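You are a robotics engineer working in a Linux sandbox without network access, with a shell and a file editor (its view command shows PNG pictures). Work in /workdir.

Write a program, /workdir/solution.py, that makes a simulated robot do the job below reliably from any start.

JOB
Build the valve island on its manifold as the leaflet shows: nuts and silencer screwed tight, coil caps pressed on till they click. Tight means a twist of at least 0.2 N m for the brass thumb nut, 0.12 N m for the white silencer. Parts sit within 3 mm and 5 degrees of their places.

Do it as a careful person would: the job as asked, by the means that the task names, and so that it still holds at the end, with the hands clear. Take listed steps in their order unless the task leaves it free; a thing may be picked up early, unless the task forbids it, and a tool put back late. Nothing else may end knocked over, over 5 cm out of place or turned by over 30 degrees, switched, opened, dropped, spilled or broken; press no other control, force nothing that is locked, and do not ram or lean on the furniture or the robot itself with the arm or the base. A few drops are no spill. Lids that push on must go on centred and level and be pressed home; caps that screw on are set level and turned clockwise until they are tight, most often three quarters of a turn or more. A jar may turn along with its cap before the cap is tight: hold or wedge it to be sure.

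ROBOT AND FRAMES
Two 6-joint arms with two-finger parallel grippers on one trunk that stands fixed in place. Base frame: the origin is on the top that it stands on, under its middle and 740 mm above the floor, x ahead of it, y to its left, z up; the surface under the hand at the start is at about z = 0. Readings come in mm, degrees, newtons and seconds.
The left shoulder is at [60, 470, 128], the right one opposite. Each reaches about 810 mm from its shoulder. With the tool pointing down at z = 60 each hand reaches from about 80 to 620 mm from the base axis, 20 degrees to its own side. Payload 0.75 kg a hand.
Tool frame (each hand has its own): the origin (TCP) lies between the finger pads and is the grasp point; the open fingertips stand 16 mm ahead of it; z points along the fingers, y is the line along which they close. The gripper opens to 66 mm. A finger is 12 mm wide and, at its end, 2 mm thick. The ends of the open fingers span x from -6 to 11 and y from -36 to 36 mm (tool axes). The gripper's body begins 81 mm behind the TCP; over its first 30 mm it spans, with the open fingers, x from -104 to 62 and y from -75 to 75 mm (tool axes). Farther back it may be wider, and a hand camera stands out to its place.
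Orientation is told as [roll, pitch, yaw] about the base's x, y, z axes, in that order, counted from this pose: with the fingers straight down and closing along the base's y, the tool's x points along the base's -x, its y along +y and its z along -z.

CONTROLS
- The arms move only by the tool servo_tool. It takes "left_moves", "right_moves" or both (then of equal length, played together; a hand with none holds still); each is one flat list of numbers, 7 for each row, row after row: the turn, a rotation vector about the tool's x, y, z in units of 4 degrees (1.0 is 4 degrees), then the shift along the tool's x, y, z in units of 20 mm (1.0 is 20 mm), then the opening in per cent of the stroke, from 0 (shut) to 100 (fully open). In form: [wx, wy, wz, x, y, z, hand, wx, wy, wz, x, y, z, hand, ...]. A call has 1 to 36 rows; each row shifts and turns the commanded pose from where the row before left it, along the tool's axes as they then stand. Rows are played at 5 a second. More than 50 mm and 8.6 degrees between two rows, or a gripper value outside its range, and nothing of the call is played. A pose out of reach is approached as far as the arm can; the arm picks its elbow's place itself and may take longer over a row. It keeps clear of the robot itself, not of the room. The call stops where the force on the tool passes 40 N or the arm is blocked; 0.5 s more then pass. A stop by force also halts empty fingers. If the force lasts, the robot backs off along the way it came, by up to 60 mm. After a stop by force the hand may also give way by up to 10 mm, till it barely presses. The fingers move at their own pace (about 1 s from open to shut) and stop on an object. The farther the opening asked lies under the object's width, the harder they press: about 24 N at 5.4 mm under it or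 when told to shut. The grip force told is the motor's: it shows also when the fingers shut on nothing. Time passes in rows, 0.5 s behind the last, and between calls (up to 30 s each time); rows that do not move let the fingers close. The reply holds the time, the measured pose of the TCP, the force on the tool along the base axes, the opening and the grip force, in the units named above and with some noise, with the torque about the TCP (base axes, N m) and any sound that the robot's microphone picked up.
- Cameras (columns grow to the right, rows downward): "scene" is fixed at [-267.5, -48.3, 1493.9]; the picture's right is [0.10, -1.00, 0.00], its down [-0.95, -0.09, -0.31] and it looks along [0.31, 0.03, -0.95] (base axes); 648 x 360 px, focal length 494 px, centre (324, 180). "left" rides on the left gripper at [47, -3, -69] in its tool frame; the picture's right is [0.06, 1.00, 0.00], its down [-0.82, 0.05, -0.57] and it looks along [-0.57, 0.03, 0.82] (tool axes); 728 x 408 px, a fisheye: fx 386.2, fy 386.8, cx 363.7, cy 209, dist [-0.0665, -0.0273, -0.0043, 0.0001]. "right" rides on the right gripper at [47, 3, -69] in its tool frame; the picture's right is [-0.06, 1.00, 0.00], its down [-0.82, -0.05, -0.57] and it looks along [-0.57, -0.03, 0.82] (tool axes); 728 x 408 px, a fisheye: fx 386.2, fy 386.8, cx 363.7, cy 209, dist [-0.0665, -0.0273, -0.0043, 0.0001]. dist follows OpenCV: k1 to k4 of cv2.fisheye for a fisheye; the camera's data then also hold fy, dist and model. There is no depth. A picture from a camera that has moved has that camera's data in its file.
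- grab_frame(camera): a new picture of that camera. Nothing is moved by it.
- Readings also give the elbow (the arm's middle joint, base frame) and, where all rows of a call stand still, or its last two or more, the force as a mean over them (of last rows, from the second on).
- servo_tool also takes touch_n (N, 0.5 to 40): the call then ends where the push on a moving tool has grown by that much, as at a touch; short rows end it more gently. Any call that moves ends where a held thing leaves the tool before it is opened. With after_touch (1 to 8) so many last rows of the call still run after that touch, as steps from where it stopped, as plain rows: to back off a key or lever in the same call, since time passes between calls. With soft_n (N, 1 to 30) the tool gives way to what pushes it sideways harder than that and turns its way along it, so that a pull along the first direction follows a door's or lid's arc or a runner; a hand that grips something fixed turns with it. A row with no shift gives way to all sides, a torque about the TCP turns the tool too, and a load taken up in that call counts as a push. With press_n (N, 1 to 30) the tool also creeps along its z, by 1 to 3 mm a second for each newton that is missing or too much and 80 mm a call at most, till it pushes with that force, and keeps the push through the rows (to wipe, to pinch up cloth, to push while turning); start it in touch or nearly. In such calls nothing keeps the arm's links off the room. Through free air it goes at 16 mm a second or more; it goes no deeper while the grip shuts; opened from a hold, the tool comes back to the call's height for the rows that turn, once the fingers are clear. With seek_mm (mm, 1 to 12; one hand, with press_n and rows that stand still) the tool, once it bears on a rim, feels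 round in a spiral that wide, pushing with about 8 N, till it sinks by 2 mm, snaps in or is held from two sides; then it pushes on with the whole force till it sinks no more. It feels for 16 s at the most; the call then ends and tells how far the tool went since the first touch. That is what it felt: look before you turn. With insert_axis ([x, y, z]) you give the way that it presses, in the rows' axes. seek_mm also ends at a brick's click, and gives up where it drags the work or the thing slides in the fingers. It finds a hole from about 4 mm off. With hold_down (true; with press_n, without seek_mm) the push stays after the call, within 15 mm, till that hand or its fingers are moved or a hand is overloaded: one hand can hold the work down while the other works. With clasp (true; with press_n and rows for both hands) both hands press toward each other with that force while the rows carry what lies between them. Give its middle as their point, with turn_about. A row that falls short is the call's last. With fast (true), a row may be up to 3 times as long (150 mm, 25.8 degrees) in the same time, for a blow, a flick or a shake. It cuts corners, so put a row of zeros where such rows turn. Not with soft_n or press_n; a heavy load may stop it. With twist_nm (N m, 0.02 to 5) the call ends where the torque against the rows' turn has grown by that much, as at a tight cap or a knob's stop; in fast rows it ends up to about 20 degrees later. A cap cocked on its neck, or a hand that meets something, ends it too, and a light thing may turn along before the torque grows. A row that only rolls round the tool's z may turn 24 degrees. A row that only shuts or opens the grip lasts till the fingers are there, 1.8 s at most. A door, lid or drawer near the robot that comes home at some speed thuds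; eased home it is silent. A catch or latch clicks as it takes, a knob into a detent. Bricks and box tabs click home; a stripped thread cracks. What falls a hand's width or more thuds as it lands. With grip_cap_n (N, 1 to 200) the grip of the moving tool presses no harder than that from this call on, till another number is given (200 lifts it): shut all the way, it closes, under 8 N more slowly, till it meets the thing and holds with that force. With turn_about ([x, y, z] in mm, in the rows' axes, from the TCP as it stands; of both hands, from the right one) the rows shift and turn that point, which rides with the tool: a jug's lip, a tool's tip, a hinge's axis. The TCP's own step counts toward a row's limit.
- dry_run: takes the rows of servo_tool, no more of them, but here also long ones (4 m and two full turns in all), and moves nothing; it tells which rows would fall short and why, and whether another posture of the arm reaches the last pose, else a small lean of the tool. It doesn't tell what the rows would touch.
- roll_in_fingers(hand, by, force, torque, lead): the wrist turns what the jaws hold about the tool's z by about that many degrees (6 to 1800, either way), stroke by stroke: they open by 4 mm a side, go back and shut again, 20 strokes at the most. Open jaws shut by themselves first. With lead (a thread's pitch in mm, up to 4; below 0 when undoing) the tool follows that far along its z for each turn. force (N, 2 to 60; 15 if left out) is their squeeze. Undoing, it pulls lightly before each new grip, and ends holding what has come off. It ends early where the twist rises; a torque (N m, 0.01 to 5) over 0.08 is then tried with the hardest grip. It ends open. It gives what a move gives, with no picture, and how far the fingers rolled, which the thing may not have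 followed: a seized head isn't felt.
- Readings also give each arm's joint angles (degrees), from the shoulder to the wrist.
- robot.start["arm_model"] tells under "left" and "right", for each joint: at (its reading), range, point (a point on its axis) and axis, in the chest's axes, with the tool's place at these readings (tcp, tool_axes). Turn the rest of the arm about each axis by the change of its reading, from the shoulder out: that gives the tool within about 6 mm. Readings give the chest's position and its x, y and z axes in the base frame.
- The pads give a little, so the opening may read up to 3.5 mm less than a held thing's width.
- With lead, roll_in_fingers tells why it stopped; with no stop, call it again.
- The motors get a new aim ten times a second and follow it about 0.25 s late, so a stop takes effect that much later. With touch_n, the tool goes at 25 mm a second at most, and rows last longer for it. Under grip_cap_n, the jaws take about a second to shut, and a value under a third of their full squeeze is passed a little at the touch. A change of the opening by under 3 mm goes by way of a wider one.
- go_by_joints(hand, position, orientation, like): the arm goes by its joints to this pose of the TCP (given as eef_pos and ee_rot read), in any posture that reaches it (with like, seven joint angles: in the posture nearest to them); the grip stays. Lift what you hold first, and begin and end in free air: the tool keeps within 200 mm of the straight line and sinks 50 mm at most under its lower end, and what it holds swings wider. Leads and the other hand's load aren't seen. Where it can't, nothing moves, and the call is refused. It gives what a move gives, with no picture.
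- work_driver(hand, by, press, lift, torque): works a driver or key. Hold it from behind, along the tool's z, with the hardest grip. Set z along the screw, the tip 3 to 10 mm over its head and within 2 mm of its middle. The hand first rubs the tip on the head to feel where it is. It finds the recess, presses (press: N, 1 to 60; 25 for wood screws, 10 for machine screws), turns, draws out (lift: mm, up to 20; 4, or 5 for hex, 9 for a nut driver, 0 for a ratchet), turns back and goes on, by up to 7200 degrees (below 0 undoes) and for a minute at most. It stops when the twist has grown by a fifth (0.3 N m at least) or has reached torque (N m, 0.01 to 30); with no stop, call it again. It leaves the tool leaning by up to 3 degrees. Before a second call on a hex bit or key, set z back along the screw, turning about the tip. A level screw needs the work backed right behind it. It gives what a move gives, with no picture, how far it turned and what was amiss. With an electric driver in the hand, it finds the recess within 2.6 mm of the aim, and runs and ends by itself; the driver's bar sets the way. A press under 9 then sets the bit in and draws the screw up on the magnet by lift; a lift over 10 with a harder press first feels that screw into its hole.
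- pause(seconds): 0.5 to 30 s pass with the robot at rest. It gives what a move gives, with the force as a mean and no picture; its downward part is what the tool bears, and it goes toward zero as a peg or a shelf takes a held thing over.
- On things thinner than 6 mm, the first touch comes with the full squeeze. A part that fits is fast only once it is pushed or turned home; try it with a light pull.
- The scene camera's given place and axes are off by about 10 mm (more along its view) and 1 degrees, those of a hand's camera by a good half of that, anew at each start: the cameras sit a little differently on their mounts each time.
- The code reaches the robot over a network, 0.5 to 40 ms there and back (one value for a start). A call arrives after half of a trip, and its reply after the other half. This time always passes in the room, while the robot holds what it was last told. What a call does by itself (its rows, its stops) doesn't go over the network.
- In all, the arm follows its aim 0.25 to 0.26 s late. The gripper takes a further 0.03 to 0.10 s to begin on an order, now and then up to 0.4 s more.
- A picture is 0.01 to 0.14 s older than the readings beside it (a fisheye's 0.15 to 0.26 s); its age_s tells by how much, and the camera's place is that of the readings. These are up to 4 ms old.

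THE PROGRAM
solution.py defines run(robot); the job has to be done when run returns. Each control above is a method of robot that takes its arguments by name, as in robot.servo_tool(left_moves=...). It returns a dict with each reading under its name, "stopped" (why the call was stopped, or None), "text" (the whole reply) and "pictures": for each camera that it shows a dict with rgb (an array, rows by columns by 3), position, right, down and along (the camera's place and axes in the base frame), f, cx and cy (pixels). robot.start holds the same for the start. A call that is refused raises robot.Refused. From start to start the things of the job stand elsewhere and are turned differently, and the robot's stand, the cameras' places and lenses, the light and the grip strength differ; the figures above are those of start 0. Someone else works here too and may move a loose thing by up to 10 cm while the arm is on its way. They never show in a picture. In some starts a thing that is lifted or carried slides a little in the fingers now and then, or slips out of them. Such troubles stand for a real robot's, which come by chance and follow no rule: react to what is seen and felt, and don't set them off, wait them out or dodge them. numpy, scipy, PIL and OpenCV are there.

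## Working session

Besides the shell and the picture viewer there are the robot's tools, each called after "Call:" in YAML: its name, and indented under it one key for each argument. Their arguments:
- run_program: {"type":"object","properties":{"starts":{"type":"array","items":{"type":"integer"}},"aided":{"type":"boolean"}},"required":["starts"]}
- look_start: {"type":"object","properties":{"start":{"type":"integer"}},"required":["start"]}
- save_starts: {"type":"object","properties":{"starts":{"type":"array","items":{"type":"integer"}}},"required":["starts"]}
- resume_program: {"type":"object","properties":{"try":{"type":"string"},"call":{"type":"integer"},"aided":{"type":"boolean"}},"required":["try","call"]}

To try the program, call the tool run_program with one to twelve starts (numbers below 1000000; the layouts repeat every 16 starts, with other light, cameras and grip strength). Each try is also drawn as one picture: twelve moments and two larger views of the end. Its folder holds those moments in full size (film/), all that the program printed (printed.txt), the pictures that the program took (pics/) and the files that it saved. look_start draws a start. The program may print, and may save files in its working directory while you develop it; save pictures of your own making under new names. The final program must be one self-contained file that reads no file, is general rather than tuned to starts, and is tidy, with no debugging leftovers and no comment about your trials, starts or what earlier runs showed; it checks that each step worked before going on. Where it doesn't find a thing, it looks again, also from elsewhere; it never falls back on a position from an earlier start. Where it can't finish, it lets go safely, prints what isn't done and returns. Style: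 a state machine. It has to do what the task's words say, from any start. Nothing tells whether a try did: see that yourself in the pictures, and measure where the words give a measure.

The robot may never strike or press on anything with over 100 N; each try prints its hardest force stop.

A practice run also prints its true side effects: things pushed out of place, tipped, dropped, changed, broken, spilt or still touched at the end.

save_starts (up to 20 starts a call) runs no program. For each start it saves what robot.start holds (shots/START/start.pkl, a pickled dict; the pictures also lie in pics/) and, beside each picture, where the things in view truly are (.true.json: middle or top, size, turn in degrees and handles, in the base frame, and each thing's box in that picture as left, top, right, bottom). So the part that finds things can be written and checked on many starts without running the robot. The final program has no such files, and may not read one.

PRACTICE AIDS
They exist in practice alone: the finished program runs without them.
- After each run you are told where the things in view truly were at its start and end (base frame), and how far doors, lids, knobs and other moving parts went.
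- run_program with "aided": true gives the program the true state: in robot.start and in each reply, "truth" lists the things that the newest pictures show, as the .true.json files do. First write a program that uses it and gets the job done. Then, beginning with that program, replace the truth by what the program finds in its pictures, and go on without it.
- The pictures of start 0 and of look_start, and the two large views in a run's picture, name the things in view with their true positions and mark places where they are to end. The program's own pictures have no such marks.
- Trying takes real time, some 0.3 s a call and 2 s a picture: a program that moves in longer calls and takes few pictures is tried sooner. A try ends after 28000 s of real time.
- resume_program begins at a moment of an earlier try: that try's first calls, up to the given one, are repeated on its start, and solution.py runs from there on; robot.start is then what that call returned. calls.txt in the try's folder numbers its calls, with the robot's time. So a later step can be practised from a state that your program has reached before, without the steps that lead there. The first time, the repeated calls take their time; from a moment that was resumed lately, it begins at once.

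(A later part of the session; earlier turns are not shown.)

```bash
cd /workdir; cat src/a_geometry.py src/b_shapes.py
```

```text
"""Builds the valve island of the leaflet with two arms and their hand cameras.

Lengths are in mm, angles in radians unless a name says degrees, poses are 4 x 4 matrices. The joint
readings are some degrees off, so each arm is first calibrated on the manifold; "world" poses are poses in
the frame that both arms then share. A state machine fetches, fits, fastens and checks one part after another.
"""
import functools
import itertools
from contextlib import suppress
from dataclasses import dataclass, field, replace

import cv2
import numpy as np
from scipy.optimize import least_squares
from scipy.spatial.transform import Rotation

cv2.setNumThreads(1)
DEG = np.pi / 180


# ------------------------------------------------------------------------------------------------ geometry

def shift(x=0.0, y=0.0, z=0.0):
    pose = np.eye(4)
    pose[:3, 3] = x, y, z
    return pose


def turn(axis, angle):
    """The turn about the x (0), y (1) or z (2) axis."""
    pose, i, j = np.eye(4), (axis + 1) % 3, (axis + 2) % 3
    pose[i, i] = pose[j, j] = np.cos(angle)
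    pose[j, i], pose[i, j] = np.sin(angle), -np.sin(angle)
    return pose


def from_vector(vector):
    """The pose with this rotation vector (first three numbers) and position (last three)."""
    pose = shift(*vector[3:])
    pose[:3, :3] = cv2.Rodrigues(np.array(vector[:3], float))[0]
    return pose


def to_vector(pose):
    return np.r_[Rotation.from_matrix(pose[:3, :3]).as_rotvec(), pose[:3, 3]]


def about(point, move):
    """The same move with its turn about this point."""
    return shift(*point) @ move @ shift(*np.negative(point))


def turn_onto(start, end):
    """The rotation vector that takes one unit vector onto another."""
    axis = np.cross(start, end)
    return axis * np.arccos(np.clip(start @ end, -1, 1)) / (np.linalg.norm(axis) + 1e-12)


def inverse(pose):
    back = np.eye(4)
    back[:3, :3] = pose[:3, :3].T
    back[:3, 3] = -back[:3, :3] @ pose[:3, 3]
    return back


def apply(pose, points):
    return np.asarray(points, float) @ pose[:3, :3].T + pose[:3, 3]


def heading(pose):
    return np.arctan2(pose[1, 0], pose[0, 0])


def tilt(pose):
    return np.arccos(np.clip(pose[2, 2], -1, 1))


def level(pose):
    return shift(*pose[:3, 3]) @ turn(2, heading(pose))


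def upright(pose):
    return tilt(pose) < 6 * DEG


def apart(a, b):
    """The level distance between two poses."""
    return np.hypot(*(a[:2, 3] - b[:2, 3]))


def straight_way(start, end, step):
    """The poses after start up to end, at most step mm and step degrees apart."""
    move = to_vector(inverse(start) @ end)
    count = 1 + int(max(np.linalg.norm(move[:3]) / DEG, np.linalg.norm(move[3:])) / step)
    return [start @ from_vector(move * k / count) for k in range(1, count + 1)]


def spread(turns_deg, shifts):
    """Six standard deviations for a pose, from one or three for its turns and for its shifts."""
    return np.r_[np.broadcast_to(turns_deg, 3) * DEG, np.broadcast_to(shifts, 3)]


def grid(*axes):
    """All triples from three lists of numbers."""
    return np.stack(np.meshgrid(*axes, indexing="ij"), -1).reshape(-1, 3)


def steps(limit, step):
    """The multiples of step from -limit to limit."""
    return np.arange(-(limit // step), limit // step + 1) * step


DOWN = turn(1, np.pi)
QUARTER_TURNS = [from_vector([*vector, 0, 0, 0]) for vector in Rotation.create_group("O").as_rotvec()]


def tool_pose(position, yaw=0.0, pitch=0.0):
    """Fingers down; the camera looks along yaw, and a pitch leans the fingertips toward its side."""
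    return shift(*position) @ turn(2, yaw) @ turn(1, pitch) @ DOWN


# ---------------------------------------------------------------------------------------------- kinematics

SHOULDERS = {"left": np.array([60.0, 470.0, 128.0]), "right": np.array([60.0, -470.0, 128.0])}
UPPER_ARM, ELBOW_BEND, FOREARM, HAND = 305.86, 11.227 * DEG, 300.0, 199.7
JOINT_RANGE = np.array([[-170, -95, 24, -100, 10, -168], [170, 66, 172, 100, 122, 168]]) * DEG


def forward(side, q):
    """The tool's pose at these joint angles."""
    elbow = shift(*SHOULDERS[side]) @ turn(2, q[0]) @ turn(1, q[1] + ELBOW_BEND) @ shift(z=UPPER_ARM)
    wrist = elbow @ turn(1, q[2] - ELBOW_BEND - np.pi / 2) @ shift(x=FOREARM)
    return wrist @ turn(0, q[3]) @ turn(1, q[4]) @ turn(0, q[5]) @ turn(1, np.pi / 2) @ shift(z=HAND)


def joints_for(side, tool):
    """The joint angles for this pose of the tool; the arm is stretched where the pose is too far."""
    wrist = tool[:3, 3] - HAND * tool[:3, 2] - SHOULDERS[side]
    reach = min(np.linalg.norm(wrist), UPPER_ARM + FOREARM - 1e-6)
    at_shoulder = np.arccos((UPPER_ARM ** 2 + reach ** 2 - FOREARM ** 2) / (2 * UPPER_ARM * reach))
    at_elbow = np.arccos((UPPER_ARM ** 2 + FOREARM ** 2 - reach ** 2) / (2 * UPPER_ARM * FOREARM))
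    waist = np.arctan2(wrist[1], wrist[0])
    shoulder = np.arctan2(np.hypot(*wrist[:2]), wrist[2]) - at_shoulder - ELBOW_BEND
    elbow = np.pi - at_elbow + ELBOW_BEND
    rest = turn(1, np.pi / 2 - shoulder - elbow) @ turn(2, -waist) @ tool @ turn(1, -np.pi / 2)
    return np.array([waist, shoulder, elbow, np.arctan2(rest[1, 0], -rest[2, 0]),
                     np.arccos(np.clip(rest[0, 0], -1, 1)), np.arctan2(rest[0, 1], rest[0, 2])])


def tool_reading(reply, side):
    pose = shift(*reply[side + "_eef_pos"])
    pose[:3, :3] = Rotation.from_euler("xyz", reply[side + "_ee_rot"], degrees=True).as_matrix()
    return pose @ DOWN


def camera_reading(data):
    pose = shift(*data["position"])
    pose[:3, :3] = Rotation.from_matrix(np.c_[data["right"], data["down"], data["along"]]).as_matrix()
    return pose
from a_geometry import *


# -------------------------------------------------------------------------------------------------- shapes

# How the colour changes from inside a thing to outside it.
TONES = {"any": (0, 0, 0), "dark": (0.58, 0.58, 0.58), "light": (-0.58, -0.58, -0.58), "green": (1, -1, 0),
         "yellow": (-0.5, -0.5, 1), "brass": (-1, 0, 1)}
UP = np.array([0.0, 0.0, 1.0])


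class Shape:
    """Boxes and upright posts, with points along the edges that a camera may see of them.

    Each edge point has six vectors: its place, the edge's direction, the normals of the two faces that meet
    there, the way out of the thing and the tone.
    """

    def __init__(self, step=1.0):
        """Straight edges get a point every step, round ones every mm."""
        self.step, self.boxes, self.posts, self.edges = step, [], [], np.zeros((0, 6, 3))

    def members(self, pose):
        """The (shape, pose) pairs that may hide this one's edges."""
        return [(self, pose)] if self.boxes or self.posts else []

    def line(self, start, end, face, other, out, tone):
        start, end = np.array(start, float), np.array(end, float)
        count = max(2, round(np.linalg.norm(end - start) / self.step))
        places = start + np.outer((np.arange(count) + 0.5) / count, end - start)
        rows = np.broadcast_arrays(places, (end - start) / np.linalg.norm(end - start), face, other, out, TONES[tone])
        self.edges = np.r_[self.edges, np.stack(rows, 1)]
        return self

    def rim(self, x, y, z, radius, tone, facing=1, wall=0):
        """A level circle; without a wall it is the mouth of a hole."""
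        count = max(12, round(2 * np.pi * radius))
        angles = np.arange(count) * 2 * np.pi / count
        out = np.c_[np.cos(angles), np.sin(angles), 0 * angles]
        rows = np.broadcast_arrays(out * radius + (x, y, z), np.cross(UP, out), facing * UP, wall * out,
                                   out + wall * facing * UP, TONES[tone])
        self.edges = np.r_[self.edges, np.stack(rows, 1)]
        return self

    def box(self, xs, ys, zs, tone=None):
        ends, axes = np.array([xs, ys, zs], float).T, np.eye(3)
        self.boxes.append(ends)
        for a, i, j in itertools.product(range(3), (0, 1), (0, 1)) if tone else ():
            b, c = (a + 1) % 3, (a + 2) % 3
            corners = ends.copy()
            corners[:, b], corners[:, c] = ends[i, b], ends[j, c]
            face, other = (2 * i - 1) * axes[b], (2 * j - 1) * axes[c]
            self.line(*corners, face, other, face + other, tone)
        return self

    def post(self, x, y, zs, radius, tone=None, rims=(True, True)):
        self.posts.append((np.array([x, y], float), zs, radius, tone))
        for z, facing, wanted in zip(zs, (-1, 1), rims):
            if tone and wanted:
                self.rim(x, y, z, radius, tone, facing, wall=1)
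        return self

    def edges_from(self, eye):
        """Place, direction, way out and tone of the edge points that face this eye."""
        place, along, face, other, out, tone = self.edges.transpose(1, 0, 2)
        first, second = ((eye - place) * face).sum(1) > 0, ((eye - place) * other).sum(1) > 0
        rows = [np.stack([place, along, out, tone * (first != second)[:, None]], 1)[first | second]]
        for centre, zs, radius, tone in self.posts:
            way = eye[:2] - centre
            if tone and np.hypot(*way) > 1.3 * radius:
                heights = np.arange(zs[0] + self.step / 2, zs[1], self.step)
                for sign in (-1, 1):
                    angle = np.arctan2(way[1], way[0]) + sign * np.arccos(radius / np.hypot(*way))
                    out = np.array([np.cos(angle), np.sin(angle), 0])
                    places = np.r_[centre, 0] + radius * out + np.outer(heights, UP)
                    rows.append(np.stack(np.broadcast_arrays(places, UP, out, TONES[tone]), 1))
        return np.concatenate(rows)

    def solids(self):
        """The boxes' low and high corners; the posts' middles, feet, tops and radii."""
        boxes = np.reshape(self.boxes, (-1, 2, 3))
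        posts = np.reshape([(*centre, *zs, radius) for centre, zs, radius, _ in self.posts], (-1, 5))
        return boxes[:, 0], boxes[:, 1], posts[:, :2], *posts[:, 2:].T

    def bounds(self):
        """The middle and half the size of a box round the solids."""
        lows, highs, middles, feet, tops, radii = self.solids
        corners = np.r_[lows, highs, np.c_[middles - radii[:, None], feet], np.c_[middles + radii[:, None], tops]]
        return (corners.min(0) + corners.max(0)) / 2, np.ptp(corners, axis=0) / 2

    def hides(self, eye, points, grow):
        """Which points lie behind or inside the solids, seen from the eye."""
        lows, highs, middles, feet, tops, radii = self.solids
        rays = points - eye + 1e-9
        a, b = (lows - grow - eye) / rays[:, None], (highs + grow - eye) / rays[:, None]
        square, starts = (rays[:, :2] ** 2).sum(1, keepdims=True), eye[:2] - middles
        nearest = -rays[:, :2] @ starts.T / square
        half = np.sqrt(np.maximum(nearest ** 2 - ((starts ** 2).sum(1) - (radii + grow) ** 2) / square, 0))
        c, d = (feet - grow - eye[2]) / rays[:, 2:], (tops + grow - eye[2]) / rays[:, 2:]
        enter = np.hstack([np.minimum(a, b).max(2), np.maximum(nearest - half, np.minimum(c, d))])
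        leave = np.hstack([np.maximum(a, b).min(2), np.minimum(nearest + half, np.maximum(c, d))])
        return ((leave > enter) & (enter < 1) & (leave > 0)).any(1)

    def distance(self, points):
        """How far each point is from the solids; below zero inside them."""
        lows, highs, middles, feet, tops, radii = self.solids
        points = points[:, None]
        beside = np.linalg.norm(points[..., :2] - middles, axis=2) - radii
        above = np.maximum(feet - points[..., 2], points[..., 2] - tops)
        beyond = np.hstack([np.maximum(lows - points, points - highs), np.dstack([beside, above, beside - 1e3])])
        return (np.linalg.norm(np.maximum(beyond, 0), axis=2) + np.minimum(beyond.max(2), 0)).min(1)


class Group:
    """Several (shape, pose) pairs that are looked for as one."""

    def __init__(self, things):
        self.things = things

    def members(self, pose):
        return [(shape, pose @ own) for shape, own in self.things]

    def edges_from(self, eye):
        parts = [(shape.edges_from(apply(inverse(pose), eye)), pose) for shape, pose in self.things]
        return np.concatenate([np.hstack([apply(pose, rows[:, :1]), rows[:, 1:3] @ pose[:3, :3].T, rows[:, 3:]])
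                               for rows, pose in parts])


# The world's origin is on the table under the manifold's middle, with x toward its back and y to the left.
DECK = 32.0
STATIONS = (72.0, 24.0, -24.0, -72.0)
STUD_X, STUD_Y, STUD_SHOULDER, STUD_TOP = -22.0, 120.0, DECK + 26.3, DECK + 50.0
EXHAUST = (27.0, -120.0)
DOWEL_TOP = DECK + 10.7
PLATE_HEIGHT, VALVE_HEIGHT, COIL_HEIGHT, BAR_HEIGHT, REST_HEIGHT = 4.0, 23.0, 30.0, 8.0, 8.0
TUBE_X, TUBE_TOP = 17.0, 63.0
PLUG_SPAN, PIN_TOP = 30, 24.0  # A coil's length with its plug, and a height just over the plug's pins.


def manifold_shape():
    shape = Shape(4).box((-44.9, 44.9), (-144.8, 144.8), (0, DECK), "dark").rim(*EXHAUST, DECK, 6.5, "dark")
    shape.box((-60, -45), (-90, 90), (8, 24)).box((-15, 15), (-170, 170), (0, 7))
    for y in STATIONS:
        for x in (-14, 0, 14):
            shape.rim(x, y, DECK + 0.3, 3.27, "dark")
        for x in (-28, 28):
            shape.post(x, y, (DECK, DOWEL_TOP), 2.5)
    for y in (-STUD_Y, STUD_Y):
        shape.post(STUD_X, y, (DECK, STUD_SHOULDER), 6.9, "any", rims=(False, True))
        shape.post(STUD_X, y, (STUD_SHOULDER, STUD_TOP), 2.9, "any", rims=(False, False))
    return shape


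def plate_shape():
    shape = Shape().box((-34.85, 34.85), (-12.9, 12.9), (0.5, PLATE_HEIGHT - 0.5), "green")
    for x, radius in ((-28, 3.17), (-14, 4.1), (0, 4.1), (14, 4.1), (28, 3.17)):
        shape.rim(x, 0, PLATE_HEIGHT - 0.5, radius, "any")
    return shape


def valve_shape():
    shape = Shape().box((-34.75, 34.75), (-12.8, 12.8), (0, VALVE_HEIGHT), "any")
    shape.box((32.2, 34.75), (-12.8, 12.8), (VALVE_HEIGHT, 26), "any")
    shape.post(TUBE_X, 0, (VALVE_HEIGHT, TUBE_TOP - 2), 4.47, "any", rims=(True, False))
    return shape.rim(TUBE_X, 0, TUBE_TOP - 0.6, 3.6, "any")


def coil_shape():
    shape = Shape().box((-13.87, 13.87), (-12.87, 12.87), (0, COIL_HEIGHT), "any").rim(0, 0, COIL_HEIGHT, 5.2, "any")
    shape.rim(0, 0, 0, 5.2, "any", facing=-1).box((-17.9, -13.87), (-8.8, 8.8), (8.3, 25.9), "any")
    shape.box((-24.9, -17.9), (-2.8, 2.8), (11.6, 12.4), "brass")
    for y in (-5, 5):
        shape.box((-24.9, -17.9), (y - 0.4, y + 0.4), (16.3, 22), "brass")
    return shape


def bar_shape():
    shape = Shape(5).box((-133.9, 133.9), (-7.93, 7.93), (0.2, BAR_HEIGHT - 0.2), "any")
    return shape.rim(-STUD_Y, 0, BAR_HEIGHT, 3.55, "any").rim(STUD_Y, 0, BAR_HEIGHT, 3.55, "any")


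def cap_shape():
    shape = Shape().post(0, 0, (0, 12.2), 9.47, "yellow").post(0, 0, (12.2, 14), 8.05)
    return shape.rim(0, 0, 14, 8.05, "any").rim(0, 0, 0, 4.8, "any", facing=-1)


def nut_shape():
    shape = Shape().post(0, 0, (0, 6.5), 7, "any", rims=(True, False))
    shape.post(0, 0, (6.5, 15), 12.55, "brass", rims=(True, False))
    return shape.post(0, 0, (15, 15.8), 11.8).rim(0, 0, 15.8, 12.1, "any").rim(0, 0, 15.8, 3.35, "any")


def silencer_shape():
    shape = Shape().post(0, 0, (0, 10), 6, "dark", rims=(True, False)).post(0, 0, (10, 17), 11.4)
    return shape.post(0, 0, (17, 49.6), 11.47, "any").rim(0, 0, 51.1, 9.9, "any")


def rest_shape():
    """The wooden rest of the clamp bar, which lies along its x on two cross pieces."""
    shape = Shape(3).box((-79, 79), (-7.6, 7.6), (0, 4.5), "yellow")
    for xs in ((-91, -79), (79, 91)):
        shape.box(xs, (-20, 20), (0, REST_HEIGHT), "yellow")
    return shape


def leaflet_shape():
    """The board in its own plane: x runs up it from the middle of its foot."""
    shape = Shape(4).box((0, 297), (-211, 211), (-4, 0))
    for start, end, out in (((0, -210), (0, 210), (-1, 0, 0)), ((0, 210), (297, 210), (0, 1, 0)),
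                            ((0, -210), (297, -210), (0, -1, 0))):
        shape.line((*start, 0), (*end, 0), UP, 0, out, "light")
    return shape


def robot_shape():
    """The mast, and the room that the robot keeps free round the arms' feet, in its base frame."""
    shape = Shape().post(-10, 0, (0, 45), 50).post(-10, 0, (45, 100), 38).post(-15, 0, (100, 700), 22)
    for x, y, _ in SHOULDERS.values():
        shape.post(x, y, (0, 92), 100).post(x, y, (92, 170), 55)
    return shape


TIPS = np.array([4.0, 0.0, 16.0])  # The point between the fingertips, in the tool's frame.


def finger_shape(width):
    """Three sharp edges of each finger, in the tool's frame."""
    shape = Shape()
    for sign in (-1, 1):
        y = sign * width / 2
        for start, end, out in (((9, y, 16), (-1, y, 16), UP),
                                ((-1.8, y + sign * 0.15, 14), (-15.6, y + sign * 4, -23.5), (-1, 0, 0)),
                                ((9.2, y + sign * 2.7, 14), (14, y + sign * 13.5, -10.5), (1, sign, 0))):
            shape.line(start, end, -UP, 0, out, "dark")
    return shape


def finger_corners(width, sign, z):
    """The corners of a cut through one finger, in the tool's frame."""
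    back = 16 - z
    return [(x, sign * (width / 2 + y), z) for x in (-1.2 - 0.37 * back, 9 + 0.2 * back)
            for y in (0.1 * back, 2 + 0.44 * back)]


@functools.lru_cache
def hand_points(width):
    """Points over the fingers, their rail, the two camera cases and the wrist, in the tool's frame."""
    boxes = [((-22, 22), (-77, 77), (-104, -79)), ((22, 60), (-11, 11), (-91, -71)),
             ((-112, -38), (-22, 22), (-138, -90)), ((-38, 38), (-38, 38), (-220, -104))]
    points = [grid(*(np.linspace(low, high, (high - low) // 18 + 2) for low, high in box)) for box in boxes]
    for sign, back in itertools.product((-1, 1), (0, 4, 9, 15, 22, 30, 39, 49, 60, 72)):
        ys = sign * (width / 2 + np.linspace(0.1 * back, min(2 + 0.44 * back, 28), 2 + back // 25))
        points.append(grid(np.linspace(-1.2 - 0.37 * back, 9 + 0.27 * back, 3 + back // 12), ys, [16 - back]))
    return np.concatenate(points)


def clearance(points, things, limit=20.0):
    """How near the points come to any of these (shape, pose) pairs, up to the limit."""
    for shape, pose in things:
        (middle, half), local = shape.bounds, apply(inverse(pose), points)
        near = local[(np.abs(local - middle) < half + max(limit, 0)).all(1)]
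        limit = min(limit, shape.distance(near).min()) if len(near) else limit
    return limit


MANIFOLD, LEAFLET, BAR_REST, ROBOT = manifold_shape(), leaflet_shape(), rest_shape(), robot_shape()
LEAFLET_LEAN = shift(z=4) @ turn(1, -61 * DEG)
TABLE = np.array([[-415.0, -590.0], [365.0, 590.0]])

# Colours against the table's grey: the ranges of red, green and blue as shares of the greatest, and of that.
COLOURS = {"green": ((0, 0.78), (1, 1), (0, 0.85), (0.25, 9)), "blue": ((0, 0.75), (0, 0.9), (1, 1), (0.3, 9)),
           "yellow": ((0.88, 1), (0.85, 1), (0, 0.62), (0.4, 9)), "brass": ((0.95, 1), (0.6, 1), (0, 0.78), (0.3, 9)),
           "white": ((0.85, 1), (0.85, 1), (0.8, 1), (1.05, 9)), "grey": ((0.85, 1), (0.85, 1), (0.85, 1), (0.62, 9)),
           "black": ((0.8, 1), (0.8, 1), (0.8, 1), (0, 0.85)), "steel": ((0.93, 1), (0.85, 1), (0.75, 1), (0.2, 1.3))}


@dataclass(eq=False)
class Kind:
    """A kind of part. Its frame is at its foot, with x along its length; the fingers close along its y."""
    name: str
    count: int
    shape: Shape
    colour: str
    length: float
    width: float
    top: float
    ends: int  # How many turns about z leave it alike; 0 if it is round.
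    patches: list  # Where its top shows its colour.
    middle: float  # How far over its foot the middle of its main body is.
    hold: float  # How far over its foot the fingertips take it.
    entry: float  # How far over its seat it first meets what guides it.
    handles: tuple  # Where a fallen one can be pinched: x, z, the axis that the fingers close along, and the span.
    falls: tuple = ()  # How else it can lie, as an axis and degrees; the first is half-way back to upright.
    places: tuple = (0,)  # Where along it the fingertips may take it.
    leans: tuple = (0, -15, 15)  # The hand's pitches in degrees with which it can be fitted.
    raised: float = 0.0  # How far over the table it may lie.
    short: float = 0.0  # How far over its seat it may stop before it is let go, screwed or pressed.
    twist: float = 0.0  # The twist in N m that makes it tight.
    squeeze: float = 200.0  # The most that the fingers press while they turn it; they slip before its thread strips.

    def points(self):
        """Points over its solids."""
        middle, half = self.shape.bounds
        points = middle + grid(*(np.linspace(-size, size, int(size / 3) + 2) for size in half))
        return points[self.shape.distance(points) < 2]

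    def body(self):
        """Its main body alone, which looks alike several ways round."""
        zs, length, width = (2 * self.middle - self.top, self.top), self.length / 2, self.width / 2
        if self.ends:
            return Shape(2).box((-length, length), (-width, width), zs, "any")
        return Shape().post(0, 0, zs, width, "any")

    def twins(self):
        """The turns that leave its main body much the same, but not the whole part."""
        size = np.array([self.length, self.width, self.top])
        turns = [each for each in QUARTER_TURNS if np.abs(np.abs(each[:3, :3]) @ size - size).max() < 5.5]
        different = {np.rint(each[:3, :3] if self.ends else each[:3, 2]).astype(int).tobytes(): each for each in turns}
        return [about(self.middle * UP, each) for each in different.values()]

    def lying(self, pose):
        """The part turned as in this pose, with the middle of its body over the origin and touching the table."""
        x, y, _ = apply(pose, self.middle * UP)
        return shift(-x, -y, -apply(pose, self.points)[:, 2].min()) @ pose

    def postures(self):
        return [np.eye(4)] + [self.lying(turn(axis, angle * DEG)) for axis, angle in self.falls]


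def valve_kind(name, colour):
    return Kind(name, 2, valve_shape(), colour, length=70, width=26, top=VALVE_HEIGHT, ends=1,
                patches=list(itertools.product(range(-28, 9, 6), (-8, 0, 8))), middle=11.5, hold=10, entry=8,
                handles=((0, 12, 1, 26), (-18, 12, 1, 26), (18, 12, 1, 26), (TUBE_X, 46, 0, 9), (TUBE_X, 46, 1, 9)),
                falls=((1, -90), (0, 90), (0, -90), (1, 90), (1, -142)), places=(0, -6, 8, -14))


def ring(radius):
    return [(radius * np.cos(angle), radius * np.sin(angle)) for angle in np.arange(8) * np.pi / 4]


PLATE = Kind("seal plate", 4, plate_shape(), "green", length=70, width=26, top=PLATE_HEIGHT, ends=2,
             patches=list(itertools.product(range(-28, 29, 7), (-8.5, 8.5))), middle=2, hold=-1, entry=11,
             handles=((0, 2, 1, 26), (-22, 2, 1, 26), (22, 2, 1, 26), (0, 2, 2, 3), (-22, 2, 2, 3), (22, 2, 2, 3)),
             raised=14, short=3.5)
BLUE_VALVE, SILVER_VALVE = valve_kind("blue valve", "blue"), valve_kind("silver valve", "grey")
BAR = Kind("clamp bar", 1, bar_shape(), "steel", length=268, width=16, top=BAR_HEIGHT, ends=2,
           patches=[(x, 0) for x in range(-108, 109, 9)], middle=4, hold=0.5,
           entry=STUD_TOP - DECK - PLATE_HEIGHT - VALVE_HEIGHT, handles=((0, 4, 1, 16),), leans=(-10,), raised=4)
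NUT = Kind("brass nut", 2, nut_shape(), "brass", length=25, width=25, top=16, ends=0,
           patches=ring(8), middle=11, hold=5, entry=15, handles=((0, 11, 1, 25),),
           falls=((1, 90), (1, 50), (1, 180)), places=(-4,), short=6, twist=0.2)
SILENCER = Kind("silencer", 1, silencer_shape(), "white", length=23, width=23, top=51, ends=0,
                patches=ring(5), middle=34, hold=35, entry=8, handles=((0, 38, 1, 23),),
                falls=((1, 90), (1, 180)), places=(-4,), short=3.5, twist=0.12, squeeze=24)
COIL = Kind("coil", 4, coil_shape(), "black", length=28, width=26, top=COIL_HEIGHT, ends=1,
            patches=ring(9), middle=15, hold=13, entry=TUBE_TOP - VALVE_HEIGHT,
            handles=((0, 15, 1, 26), (0, 15, 2, 30)), falls=((1, 90), (0, 90), (0, -90), (1, 180), (1, -56)))
CAP = Kind("coil cap", 4, cap_shape(), "yellow", length=19, width=19, top=14, ends=0,
           patches=[(0, 0), *ring(3)], middle=7, hold=3, entry=10, handles=((0, 7, 1, 19), (0, 7, 2, 14)),
           falls=((1, 90), (1, 180)), short=3)
KINDS = (PLATE, BLUE_VALVE, CAP, NUT, BAR, COIL, SILENCER, SILVER_VALVE)


def leaflet_steps():
    """The kinds of part and their seats in the world, in the leaflet's order."""
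    plate_top = DECK + PLATE_HEIGHT
    valve_top = plate_top + VALVE_HEIGHT
    valves = (BLUE_VALVE, SILVER_VALVE, SILVER_VALVE, BLUE_VALVE)
    return [*((PLATE, shift(0, y, DECK)) for y in STATIONS),
            *((kind, shift(0, y, plate_top)) for kind, y in zip(valves, STATIONS)),
            (BAR, shift(STUD_X, 0, valve_top) @ turn(2, np.pi / 2)),
            *((NUT, shift(STUD_X, y, valve_top + BAR_HEIGHT)) for y in (STUD_Y, -STUD_Y)),
            (SILENCER, shift(*EXHAUST, DECK - 8)),
            *((COIL, shift(TUBE_X, y, valve_top)) for y in STATIONS),
            *((CAP, shift(TUBE_X, y, valve_top + COIL_HEIGHT)) for y in STATIONS)]
```

```bash
cd /workdir; cat src/c_vision.py
```

```text
from b_shapes import *


# -------------------------------------------------------------------------------------------------- vision

class Picture:
    """A picture of a hand's fisheye camera, with the camera's pose and the pixels that show no finger."""

    def __init__(self, data, pose, mount, width, grey=150.0):
        self.rgb, self.pose, self.grey, self.kept_slopes = data["rgb"], pose, grey, {}
        self.focal, self.centre, self.bend = np.array([data["f"], data["fy"]]), (data["cx"], data["cy"]), data["dist"]
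        self.smooth = cv2.GaussianBlur(self.rgb.astype(np.float32), (0, 0), 0.8)
        self.clear = np.zeros(self.rgb.shape[:2], np.uint8)
        cv2.circle(self.clear, tuple(map(int, self.centre)), 352, 1, -1)
        self.clear[:3], self.clear[-3:] = 0, 0
        for sign, z in itertools.product((-1, 1), np.arange(16, -56, -8)) if mount is not None else ():
            corners = finger_corners(width, sign, z) + finger_corners(width, sign, z - 8)
            outline = cv2.convexHull(self.project(apply(pose @ inverse(mount), corners)).astype(np.int32))
            cv2.fillConvexPoly(self.clear, outline, 0)
            cv2.polylines(self.clear, [outline], True, 0, 7)

    @property
    def eye(self):
        return self.pose[:3, 3]

    def project(self, points):
        local = (points - self.eye) @ self.pose[:3, :3]
        radius = np.hypot(local[..., 0], local[..., 1]) + 1e-9
        angle = np.minimum(np.arctan2(radius, local[..., 2]), 1.3)
        square, k = angle * angle, self.bend
        scale = angle * (1 + square * (k[0] + square * (k[1] + square * (k[2] + square * k[3])))) / radius
        return local[..., :2] * scale[..., None] * self.focal + self.centre

    def shows(self, pixels):
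        return read_at(self.clear, pixels, cv2.INTER_NEAREST) > 0

    def colours(self, points):
        """The colours at these places against the table's grey, and which of the places are in view."""
        pixels = self.project(points)
        return (read_at(self.smooth, pixels) / self.grey).astype(np.float32), self.shows(pixels)

    def slopes(self, blur):
        """How the blurred colours change across and down the picture."""
        if blur not in self.kept_slopes:
            soft = cv2.GaussianBlur(self.smooth, (0, 0), blur)
            slopes = [cv2.Sobel(soft, -1, *way) / 8 * self.clear[..., None] for way in ((1, 0), (0, 1))]
            self.kept_slopes = {blur: slopes}
        return self.kept_slopes[blur]

    def hidden(self, points, things, grow):
        """Which points lie behind any of these (shape, pose) pairs."""
        behind = np.zeros(len(points), bool)
        if len(points) and things:
            middle = points.mean(0)
            sight, size = middle - self.eye, np.linalg.norm(points - middle, axis=1).max() + grow
            for shape, pose in things:
                centre, half = shape.bounds
                way = apply(pose, centre) - self.eye
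                if np.linalg.norm(way - sight * min(1, way @ sight / (sight @ sight))) < np.linalg.norm(half) + size:
                    back = inverse(pose)
                    behind |= shape.hides(apply(back, self.eye), apply(back, points), grow)
        return behind

    def edge_rows(self, shape, pose, others=(), every=1):
        """The shape's edge points that are in view, in its own frame."""
        rows = shape.edges_from(apply(inverse(pose), self.eye))[::every]
        rows = rows[self.shows(self.project(apply(pose, rows[:, 0])))]
        places = apply(pose, rows[:, 0])
        return rows[~(self.hidden(places, shape.members(pose), -0.25) | self.hidden(places, others, 0.3))]

    def trace(self, rows, pose):
        """The places of these edge points, their pixels, their outward normals in the picture and their tones."""
        places = apply(pose, rows[:, :1] + 0.1 * rows[:, :3] * [[0], [1], [1]])
        pixels, along, out = self.project(places).transpose(1, 0, 2)
        normals = (along - pixels)[:, ::-1] * (1, -1)
        normals /= np.linalg.norm(normals, axis=1, keepdims=True) + 1e-12
        normals[(normals * (out - pixels)).sum(1) < 0] *= -1
        return places[:, 0], pixels, normals, rows[:, 3]

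    def edges(self, shape, pose, others=(), every=1):
        return self.trace(self.edge_rows(shape, pose, others, every), pose)

    def nearest_edges(self, pixels, normals, tones, reach):
        """How far along each normal the likeliest edge of that tone lies, and how sharp it is (0 to 1)."""
        ways = np.arange(-reach - 1.5, reach + 1.6, 0.5)
        colours = read_at(self.smooth, pixels[:, None] + normals[:, None] * ways[:, None], cv2.INTER_CUBIC)
        rise = toned(colours[:, 2:] - colours[:, :-2], tones[:, None])
        before, at, after, ways = rise[:, :-2], rise[:, 1:-1], rise[:, 2:], ways[2:-2]
        sharp = np.where((at > before) & (at >= after) & (at > 1.5), at / (np.abs(at) + 8), 0)
        best = np.arange(len(at)), (sharp * np.exp(-(ways / reach) ** 2)).argmax(1)
        bend = np.minimum(before[best] - 2 * at[best] + after[best], -1e-6)
        return np.where(sharp[best] > 0, ways[best[1]] + 0.25 * (before - after)[best] / bend, 0), sharp[best]


def read_at(image, pixels, mode=cv2.INTER_LINEAR):
    if pixels.size == 0:
        return np.zeros(pixels.shape[:-1] + image.shape[2:], image.dtype)
    rows = pixels.astype(np.float32).reshape(-1, pixels.shape[-2], 2)
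    return cv2.remap(image, rows, None, mode).reshape(pixels.shape[:-1] + image.shape[2:])


def toned(change, tones, plain=1.0):
    """A colour change measured along the tone, or its size where there is no tone."""
    return np.where(tones.any(-1), (change * tones).sum(-1), plain * np.linalg.norm(change, axis=-1))


@dataclass
class Fit:
    """A pose, what the edges say of it (an information matrix in its own axes) and the share of them found."""
    pose: np.ndarray
    information: np.ndarray
    support: float
    points: int

    @property
    def evidence(self):
        return (self.support - 0.4) * self.points


def fit(views, pose, doubt, others=(), reaches=(6, 4, 3, 2, 2)):
    """Moves the pose till the shapes' edges lie on those of the pictures; views are (picture, shape) pairs.

    doubt holds the standard deviations of the pose's move; reaches tell how many pixels each round looks.
    """
    start, prior = pose, np.diag(1 / doubt ** 2)
    for count, reach in enumerate(reaches):
        if count % 3 == 0:
            in_view = [(picture, picture.edge_rows(shape, pose, others)) for picture, shape in views]
        rows = []
        for picture, edge_rows in in_view:
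            places, pixels, normals, tones = picture.trace(edge_rows, pose)
            pulls = ((picture.project(places + 0.01 * pose[:3, :3].T[:, None]) - pixels) * normals).sum(2).T / 0.01
            if len(places):
                rows.append(np.c_[np.cross(apply(inverse(pose), places), pulls), pulls,
                                  np.stack(picture.nearest_edges(pixels, normals, tones, reach), 1)])
        if not rows:
            return Fit(pose, np.zeros((6, 6)), 0.0, 0)
        rows = np.concatenate(rows)
        slopes, gaps, sharp = rows[:, :6], rows[:, 6], rows[:, 7]
        departure, step = to_vector(inverse(start) @ pose), np.zeros(6)
        for scale in np.maximum(reach / np.arange(2, 6), 0.5):
            weights = sharp / (1 + ((gaps - slopes @ step) / scale) ** 2) ** 2 / (2 * scale) ** 2
            information = slopes.T @ (slopes * weights[:, None])
            step = np.linalg.solve(information + prior, slopes.T @ (weights * gaps) - prior @ departure)
        pose = pose @ from_vector(step)
    found = (np.abs(gaps - slopes @ step) < 1) * np.minimum(2 * sharp, 1)
    return Fit(pose, information, found.mean(), len(found))


def scan(views, poses, offsets, blur, others=(), every=2):
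    """For each pose, the offset that lays the shapes best on the pictures' edges: (score, pose), best first."""
    results = []
    for pose in poses:
        total, count = np.zeros(len(offsets)), 1
        for picture, shape in views:
            across, down = picture.slopes(blur)
            places, _, normals, tones = picture.edges(shape, pose, others, every)
            pixels = picture.project(places + offsets[:, None])
            rise = toned(read_at(across, pixels) * normals[:, :1] + read_at(down, pixels) * normals[:, 1:], tones, 0.5)
            total, count = total + (rise / (np.abs(rise) + 2)).sum(1), count + len(places)
        results.append((total.max() / count, shift(*offsets[total.argmax()]) @ pose))
    return sorted(results, key=lambda result: -result[0])


def adjoint(pose):
    """Carries a small turn and shift from the pose's axes into those that it is given in."""
    matrix = np.kron(np.eye(2), pose[:3, :3])
    matrix[3:, :3] = np.cross(pose[:3, 3], pose[:3, :3].T).T
    return matrix


def find_manifold(picture):
    """Searches the middle of the table, in a picture whose pose is only roughly known."""
    views, cells = [(picture, MANIFOLD)], np.arange(-105, 106, 70)
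    poses = [shift(320 + x, y) @ turn(2, yaw * DEG) for x, y, yaw in grid(cells, cells, steps(20, 4))]
    starts = scan(views, poses, grid(steps(35, 5), steps(35, 5), [0]), blur=2.5, every=6)
    return max((fit(views, pose, spread(5, 30), reaches=(14, 12, 10, 8, 6, 4, 3, 2, 2)) for _, pose in starts[:14]),
               key=lambda found: found.support)


def find_leaflet(pictures):
    """The pose of the board, which leans back behind the manifold."""
    poses = [shift(x=150) @ turn(2, yaw * DEG) @ LEAFLET_LEAN for yaw in steps(12, 1.5)]
    views = [(picture, LEAFLET) for picture in pictures]
    return scan(views, poses, grid(steps(60, 3), steps(120, 6), [0]), 3, every=4)[0][1]


def find_bar_rest(pictures):
    """The pose of the rest, which lies before the manifold."""
    poses = [shift(x=-125) @ turn(2, (90 + yaw) * DEG) for yaw in steps(6, 2)]
    views = [(picture, BAR_REST) for picture in pictures]
    return scan(views, poses, grid(steps(30, 2), steps(40, 2), [0]), 2, every=4)[0][1]


def has_colour(colours, name):
    most = colours.max(-1, keepdims=True)
    values, (low, high) = np.concatenate([colours / (most + 1e-9), most], -1), np.transpose(COLOURS[name])
    return ((values >= low - 1e-4) & (values <= high + 1e-4)).all(-1)


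def outline_scores(picture, kind, points, scale):
    """How well the outline and colour of the kind's top show round each point of a square grid, and at what yaw."""
    colours, seen = picture.colours(points)
    coloured = has_colour(colours, kind.colour) & seen
    layers = np.dstack([np.log(colours + 0.05), coloured]).astype(np.float32)
    layers[~seen, :3] = np.nan
    long, wide, middle = kind.length / scale, kind.width / scale, (len(points) - 1) / 2
    best, best_yaw = np.zeros((2, *seen.shape), np.float32)
    span = 1 if not kind.ends else 90 if kind.length < 1.2 * kind.width else 180
    for yaw in np.arange(0, span, min(12, 900 / kind.length)) if coloured.sum() > 0.3 * long * wide else ():
        rotate = cv2.getRotationMatrix2D((middle, middle), -yaw, 1)
        turned = cv2.warpAffine(layers, rotate, seen.shape)
        score = cv2.blur(turned[..., 3], (round(0.7 * wide), round(0.8 * long)))
        for way, half, size in ((0, long / 2, (round(0.7 * wide), 1)), (1, wide / 2, (1, round(0.8 * long)))):
            change = cv2.transform(cv2.absdiff(np.roll(turned, 1, way), np.roll(turned, -1, way)), np.c_[1.0, 1, 1, 0])
            cv2.patchNaNs(change, 0)
            side = cv2.blur(change / (change + 0.3), size)
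            ends = np.roll(side, round(half), way) * np.roll(side, -round(half), way)
            score *= np.sqrt(np.maximum(ends, 0))
        score = cv2.warpAffine(score, rotate, seen.shape, flags=cv2.WARP_INVERSE_MAP + cv2.INTER_LINEAR)
        best_yaw[score > best] = yaw * DEG
        best = np.maximum(best, score)
    return best, best_yaw, seen


def spot(pictures, kind, height, others, near=None):
    """Poses at this height where the pictures agree that such a part may stand; near a pose, if one is given."""
    scale, radius = 3.0 if kind.length > 50 else 2.0, 370 if near is None else 200
    size = np.r_[np.ptp(TABLE, axis=0) / scale + 1].astype(int)
    total, views, best, best_yaw = np.zeros((4, *size), np.float32)
    axis = steps(radius, scale)
    for picture in pictures:
        middle = np.round(((picture.pose if near is None else near)[:2, 3] - TABLE[0]) / scale).astype(int)
        x, y = TABLE[0] + scale * middle
        points = grid(x + axis, y + axis, [kind.top + height]).reshape(len(axis), len(axis), 3)
        score, yaw, seen = outline_scores(picture, kind, points, scale)
        coarse = points[::5, ::5]
        free = ~picture.hidden(coarse.reshape(-1, 3), others, -4).reshape(coarse.shape[:2])
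        seen &= cv2.resize(free.astype(np.uint8), seen.shape, interpolation=cv2.INTER_NEAREST) > 0
        weight = cv2.erode(seen.astype(np.float32), np.ones((round(20 / scale),) * 2))
        weight *= (np.hypot(*np.meshgrid(axis, axis)) < radius) / np.linalg.norm(points - picture.eye, axis=2) ** 3
        onto_table = np.c_[np.eye(2), middle[::-1] - len(axis) // 2]
        score, yaw, weight = (cv2.warpAffine(layer, onto_table, size[::-1], flags=cv2.INTER_NEAREST)
                              for layer in (score, yaw, weight))
        total += weight * cv2.GaussianBlur(cv2.dilate(score, np.ones((3, 3))), (3, 3), 0)
        views += weight
        best_yaw = np.where(weight * score ** 3 > best, yaw, best_yaw)
        best = np.maximum(best, weight * score ** 3)
    score = total / (views + 0.2 / 400 ** 3)
    peaks = np.argwhere((score > 0.12) & (score == cv2.dilate(score, np.ones((9, 9)))))
    return [(score[i, j], shift(*TABLE[0] + (scale * i, scale * j), height) @ turn(2, best_yaw[i, j]))
            for i, j in peaks]


def spot_bar(pictures, others):
    """Poses where a dark ridge of the bar's size crosses the table."""
    axis = steps(660, 3)
    points = grid(axis, axis, [BAR_HEIGHT]).reshape(len(axis), len(axis), 3)
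    on_table = ((points[..., :2] > TABLE[0]) & (points[..., :2] < TABLE[1])).all(2)
    shade, nearest = np.full(on_table.shape, np.nan, np.float32), np.full(on_table.shape, 550.0)
    for picture in pictures:
        colours, seen = picture.colours(points)
        distance = np.linalg.norm(points - picture.eye, axis=2)
        seen &= on_table & (distance < nearest)
        seen[seen] = ~picture.hidden(points[seen], others, 3)
        shade[seen], nearest[seen] = np.log(colours[seen].mean(1) + 0.05), distance[seen]
    found, middle = [], (len(axis) - 1) / 2
    for yaw in np.arange(0, 180, 1.5):
        turned = cv2.warpAffine(shade, cv2.getRotationMatrix2D((middle, middle), -yaw, 1), shade.shape)
        beside, inside = ([np.roll(turned, way * cells, 1) for way in (-1, 1)] for cells in (5, 1))
        ridge = np.minimum(*beside) - np.maximum(*inside)
        score = cv2.blur(np.nan_to_num(ridge / (np.abs(ridge) + 0.1)), (3, round(BAR.length / 3)))
        i, j = np.unravel_index(score.argmax(), score.shape)
        found.append((score[i, j], turn(2, yaw * DEG) @ shift(axis[i], axis[j], BAR.raised)))
    return found


def spot_fallen(pictures, kind, others, last):
    """Poses at any height where a dropped part may lie; those near the ground and its last pose, if any, score best."""
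    if kind is BAR:
        start = shift(x=-80) @ turn(2, np.pi / 2) if last is None else shift(z=-last[2, 3]) @ level(last)
        poses = [start @ turn(2, yaw * DEG) @ turn(1, pitch * DEG) for yaw in steps(16, 2) for pitch in steps(15, 3)]
        offsets = grid([0], steps(80, 2.5), np.arange(0, 70, 3.5)) @ start[:3, :3].T
        return scan([(picture, kind.shape) for picture in pictures], poses, offsets, 2.5, every=5)
    seeds, half = [], min(kind.top, kind.width) / 2
    outline = replace(kind, length=2 * (kind.top - kind.middle), ends=2) if kind is SILENCER else kind
    for height in (-40, -30, -20, -10, 0, 10, 21, DECK, 45, 59, 72):
        for score, pose in spot(pictures, outline, height, others, last) if 3 < kind.top + height < 95 else ():
            middle = apply(pose, [(kind.top - half) * UP])
            room = min(middle[0, 2], clearance(middle, others, 100))
            if room > max(half - 5, 0):
                cost = max(0, room - half - 8) / 100 + (0 if last is None else apart(pose, last) / 600)
                seeds.append((score - cost, pose))
    return seeds


def weigh_colour(found, pictures, kind, others):
    """Lowers a fit's support where too little of the part's top, or of a fallen one's body, has its colour."""
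    stands, share = bool(tilt(found.pose) < 20 * DEG), 0.0
    points = apply(found.pose, [(x, y, kind.top + 0.5 if stands else kind.middle) for x, y in kind.patches])
    for picture in pictures:
        colours, seen = picture.colours(points)
        seen &= ~picture.hidden(points, [(kind.shape, found.pose)] * stands + others, 0)
        share = max(share, has_colour(colours[seen], kind.colour).sum() / max(seen.sum(), 0.4 * len(points)))
    return replace(found, support=found.support * min(1.0, share / (0.7 if stands else 0.5)))


def examine(pictures, kind, pose, others, slack=6.0):
    """Fits a loose part that stands within slack of this pose. Its support counts its colour too."""
    views = [(picture, kind.shape) for picture in pictures]
    if kind is BAR:
        poses = [pose @ turn(2, yaw * DEG) @ turn(1, pitch * DEG) for yaw in steps(3, 1) for pitch in steps(2.5, 2.5)]
        offsets = grid(steps(3 * slack, 3), steps(slack + 4, 1.25), steps(4, 4))
        starts = [start @ shift(z=4) @ turn(0, roll * DEG) @ shift(z=-4) for roll in (0, -28, 28)
                  for _, start in scan(views, poses, offsets @ level(pose)[:3, :3].T, 1.2, others, every=3)[:2]]
    else:
        swing = min((slack + 4) / kind.length, 0.4) if kind.ends else 0
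        poses = [pose @ turn(2, yaw) for yaw in steps(swing, 0.08)]
        starts = [scan(views, poses, grid(steps(slack, 1.2), steps(slack, 1.2), [0]), 1.5, others, every=3)[0][1], pose]
    doubt = spread((3, 2, 3) if kind is BAR or not upright(pose) else (0.4, 0.4, 5), (5, 5, 6 if kind.raised else 2))
    found = max((fit(views, start, doubt, others, reaches=(5, 3, 2, 2)) for start in starts),
                key=lambda each: each.support - 0.12 * tilt(each.pose))
    if kind is BAR:
        slid = scan(views, [found.pose], np.outer(steps(60, 1), found.pose[:3, 0]), 1.2, others, every=1)[0][1]
        found = max(found, fit(views, slid, doubt, others, reaches=(5, 3, 2, 2)), key=lambda each: each.support)
    return weigh_colour(found, pictures, kind, others)


def identify(pictures, kind, pose, others):
    """Examines the part each way round that the outline of its top allows, and takes the likeliest."""
    count = 1 if kind.ends != 1 or not upright(pose) else 4 if kind is COIL else 2
    fits = [examine(pictures, kind, pose @ turn(2, 2 * np.pi * k / count), others) for k in range(count)]
    return max(fits, key=lambda each: each.evidence)


def examine_fallen(pictures, kind, pose, others, slanted):
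    """Fits a part that lies on any side near this pose, or slanted too: first its body, then which way round."""
    views, middle = [(picture, kind.body) for picture in pictures], kind.middle * UP
    rolls, reach = range(0, 180 if kind is PLATE else 90 if kind.ends else 1, 30), max(9, kind.length / 5)
    turns = grid(range(0, 360, 18), (0, 25, 50, 75), rolls) if slanted else grid(range(0, 180, 15), (0, 90), [0])
    poses = [pose @ about(middle, turn(2, yaw) @ turn(1, pitch) @ turn(0, roll)) for yaw, pitch, roll in turns * DEG]
    fits = []
    for _, start in scan(views, poses, grid(*[steps(reach, reach / 3)] * 3), 3, others, every=3)[:6 if slanted else 2]:
        for size in (12, 12, 6, 6):
            tipped = [turn(axis, way * size * DEG) for axis in range(3) for way in (-1, 1)]
            poses = [start] + [start @ about(middle, each) for each in tipped]
            start = scan(views, poses, grid(*[steps(size / 3, size / 6)] * 3), size / 4, others)[0][1]
        fits.append(fit(views, start, spread(8, 5), others))
    found = max(fits, key=lambda each: each.evidence)
    if found.support > 0.4:
        poses = [pose for pose in (found.pose @ twin for twin in kind.twins) if kind.falls or pose[2, 2] >= 0]
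        fits = [fit([(picture, kind.shape) for picture in pictures], pose, spread(5, 4), others) for pose in poses]
        found = max(fits, key=lambda each: each.evidence)
    return weigh_colour(found, pictures, kind, others)


class Calibration:
    """Where an arm's tool and camera truly are in the world, given its joint readings."""

    DOUBT = np.r_[np.array([30, 0.5, 0.5, 4, 4, 4]) * DEG, 1000, 1000, 15]
    WOBBLE = spread(0.12, 0.35)

    def __init__(self, side, told_mount):
        self.side, self.told_mount, self.seen_mount = side, told_mount, told_mount
        self.sightings, self.grey = [], 150.0
        self.adopt(np.zeros(15))

    def adopt(self, values):
        """The values: the base's yaw, five joint offsets, the base's place, the camera's move on its mount."""
        self.values, self.offsets = values, np.r_[0, values[1:6]]
        self.base = shift(*values[6:9]) @ turn(2, values[0])
        self.mount = from_vector(values[9:]) @ self.seen_mount

    def tool(self, q):
        return self.base @ forward(self.side, q + self.offsets)

    def joints(self, tool):
        return joints_for(self.side, inverse(self.base) @ tool) - self.offsets

    def joints_in(self, data):
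        return joints_for(self.side, camera_reading(data) @ inverse(self.told_mount))

    def picture(self, data, width):
        return Picture(data, self.tool(self.joints_in(data)) @ self.mount, self.mount, width, self.grey)

    def see_fingers(self, shots):
        """Finds the camera's place on the tool from (picture data, opening) pairs."""
        views = [(Picture(data, self.told_mount, None, width), finger_shape(width)) for data, width in shots]
        start = scan(views, [np.eye(4)], grid(steps(12, 1), steps(12, 1), steps(24, 2)), blur=2.5, every=4)[0][1]
        found = fit(views, start, spread(0.6, 8), reaches=(10, 8, 6, 4, 3, 2, 2))
        self.seen_mount = inverse(found.pose) @ self.told_mount
        self.adopt(self.values)
        return found.support > 0.6

    def see_manifold(self, data, picture, found):
        """Adds a view in which the manifold was found, and fits the values to all such views."""
        camera = inverse(found.pose) @ picture.pose
        carry = adjoint(inverse(camera))
        covariance = carry @ np.linalg.inv(found.information + np.diag(1 / spread(5, 30) ** 2)) @ carry.T
        weights = np.linalg.inv(np.linalg.cholesky(covariance + np.diag(self.WOBBLE ** 2)))
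        if not self.sightings:
            base = inverse(shift(*found.pose[:2, 3]) @ turn(2, heading(found.pose)))
            self.adopt(np.r_[heading(base), np.zeros(5), base[:3, 3], np.zeros(6)])
        self.sightings.append((self.joints_in(data), camera, weights))

        def misfit(values):
            self.adopt(values)
            gaps = [w @ to_vector(inverse(self.tool(q) @ self.mount) @ seen) for q, seen, w in self.sightings]
            return np.concatenate([*gaps, values[:9] / self.DOUBT, values[9:] / spread(0.3, 0.25)])

        scale = np.r_[[DEG] * 6, [4] * 3, spread(1, 4)]
        self.adopt(least_squares(misfit, self.values, loss="soft_l1", x_scale=scale, ftol=1e-4).x)
```

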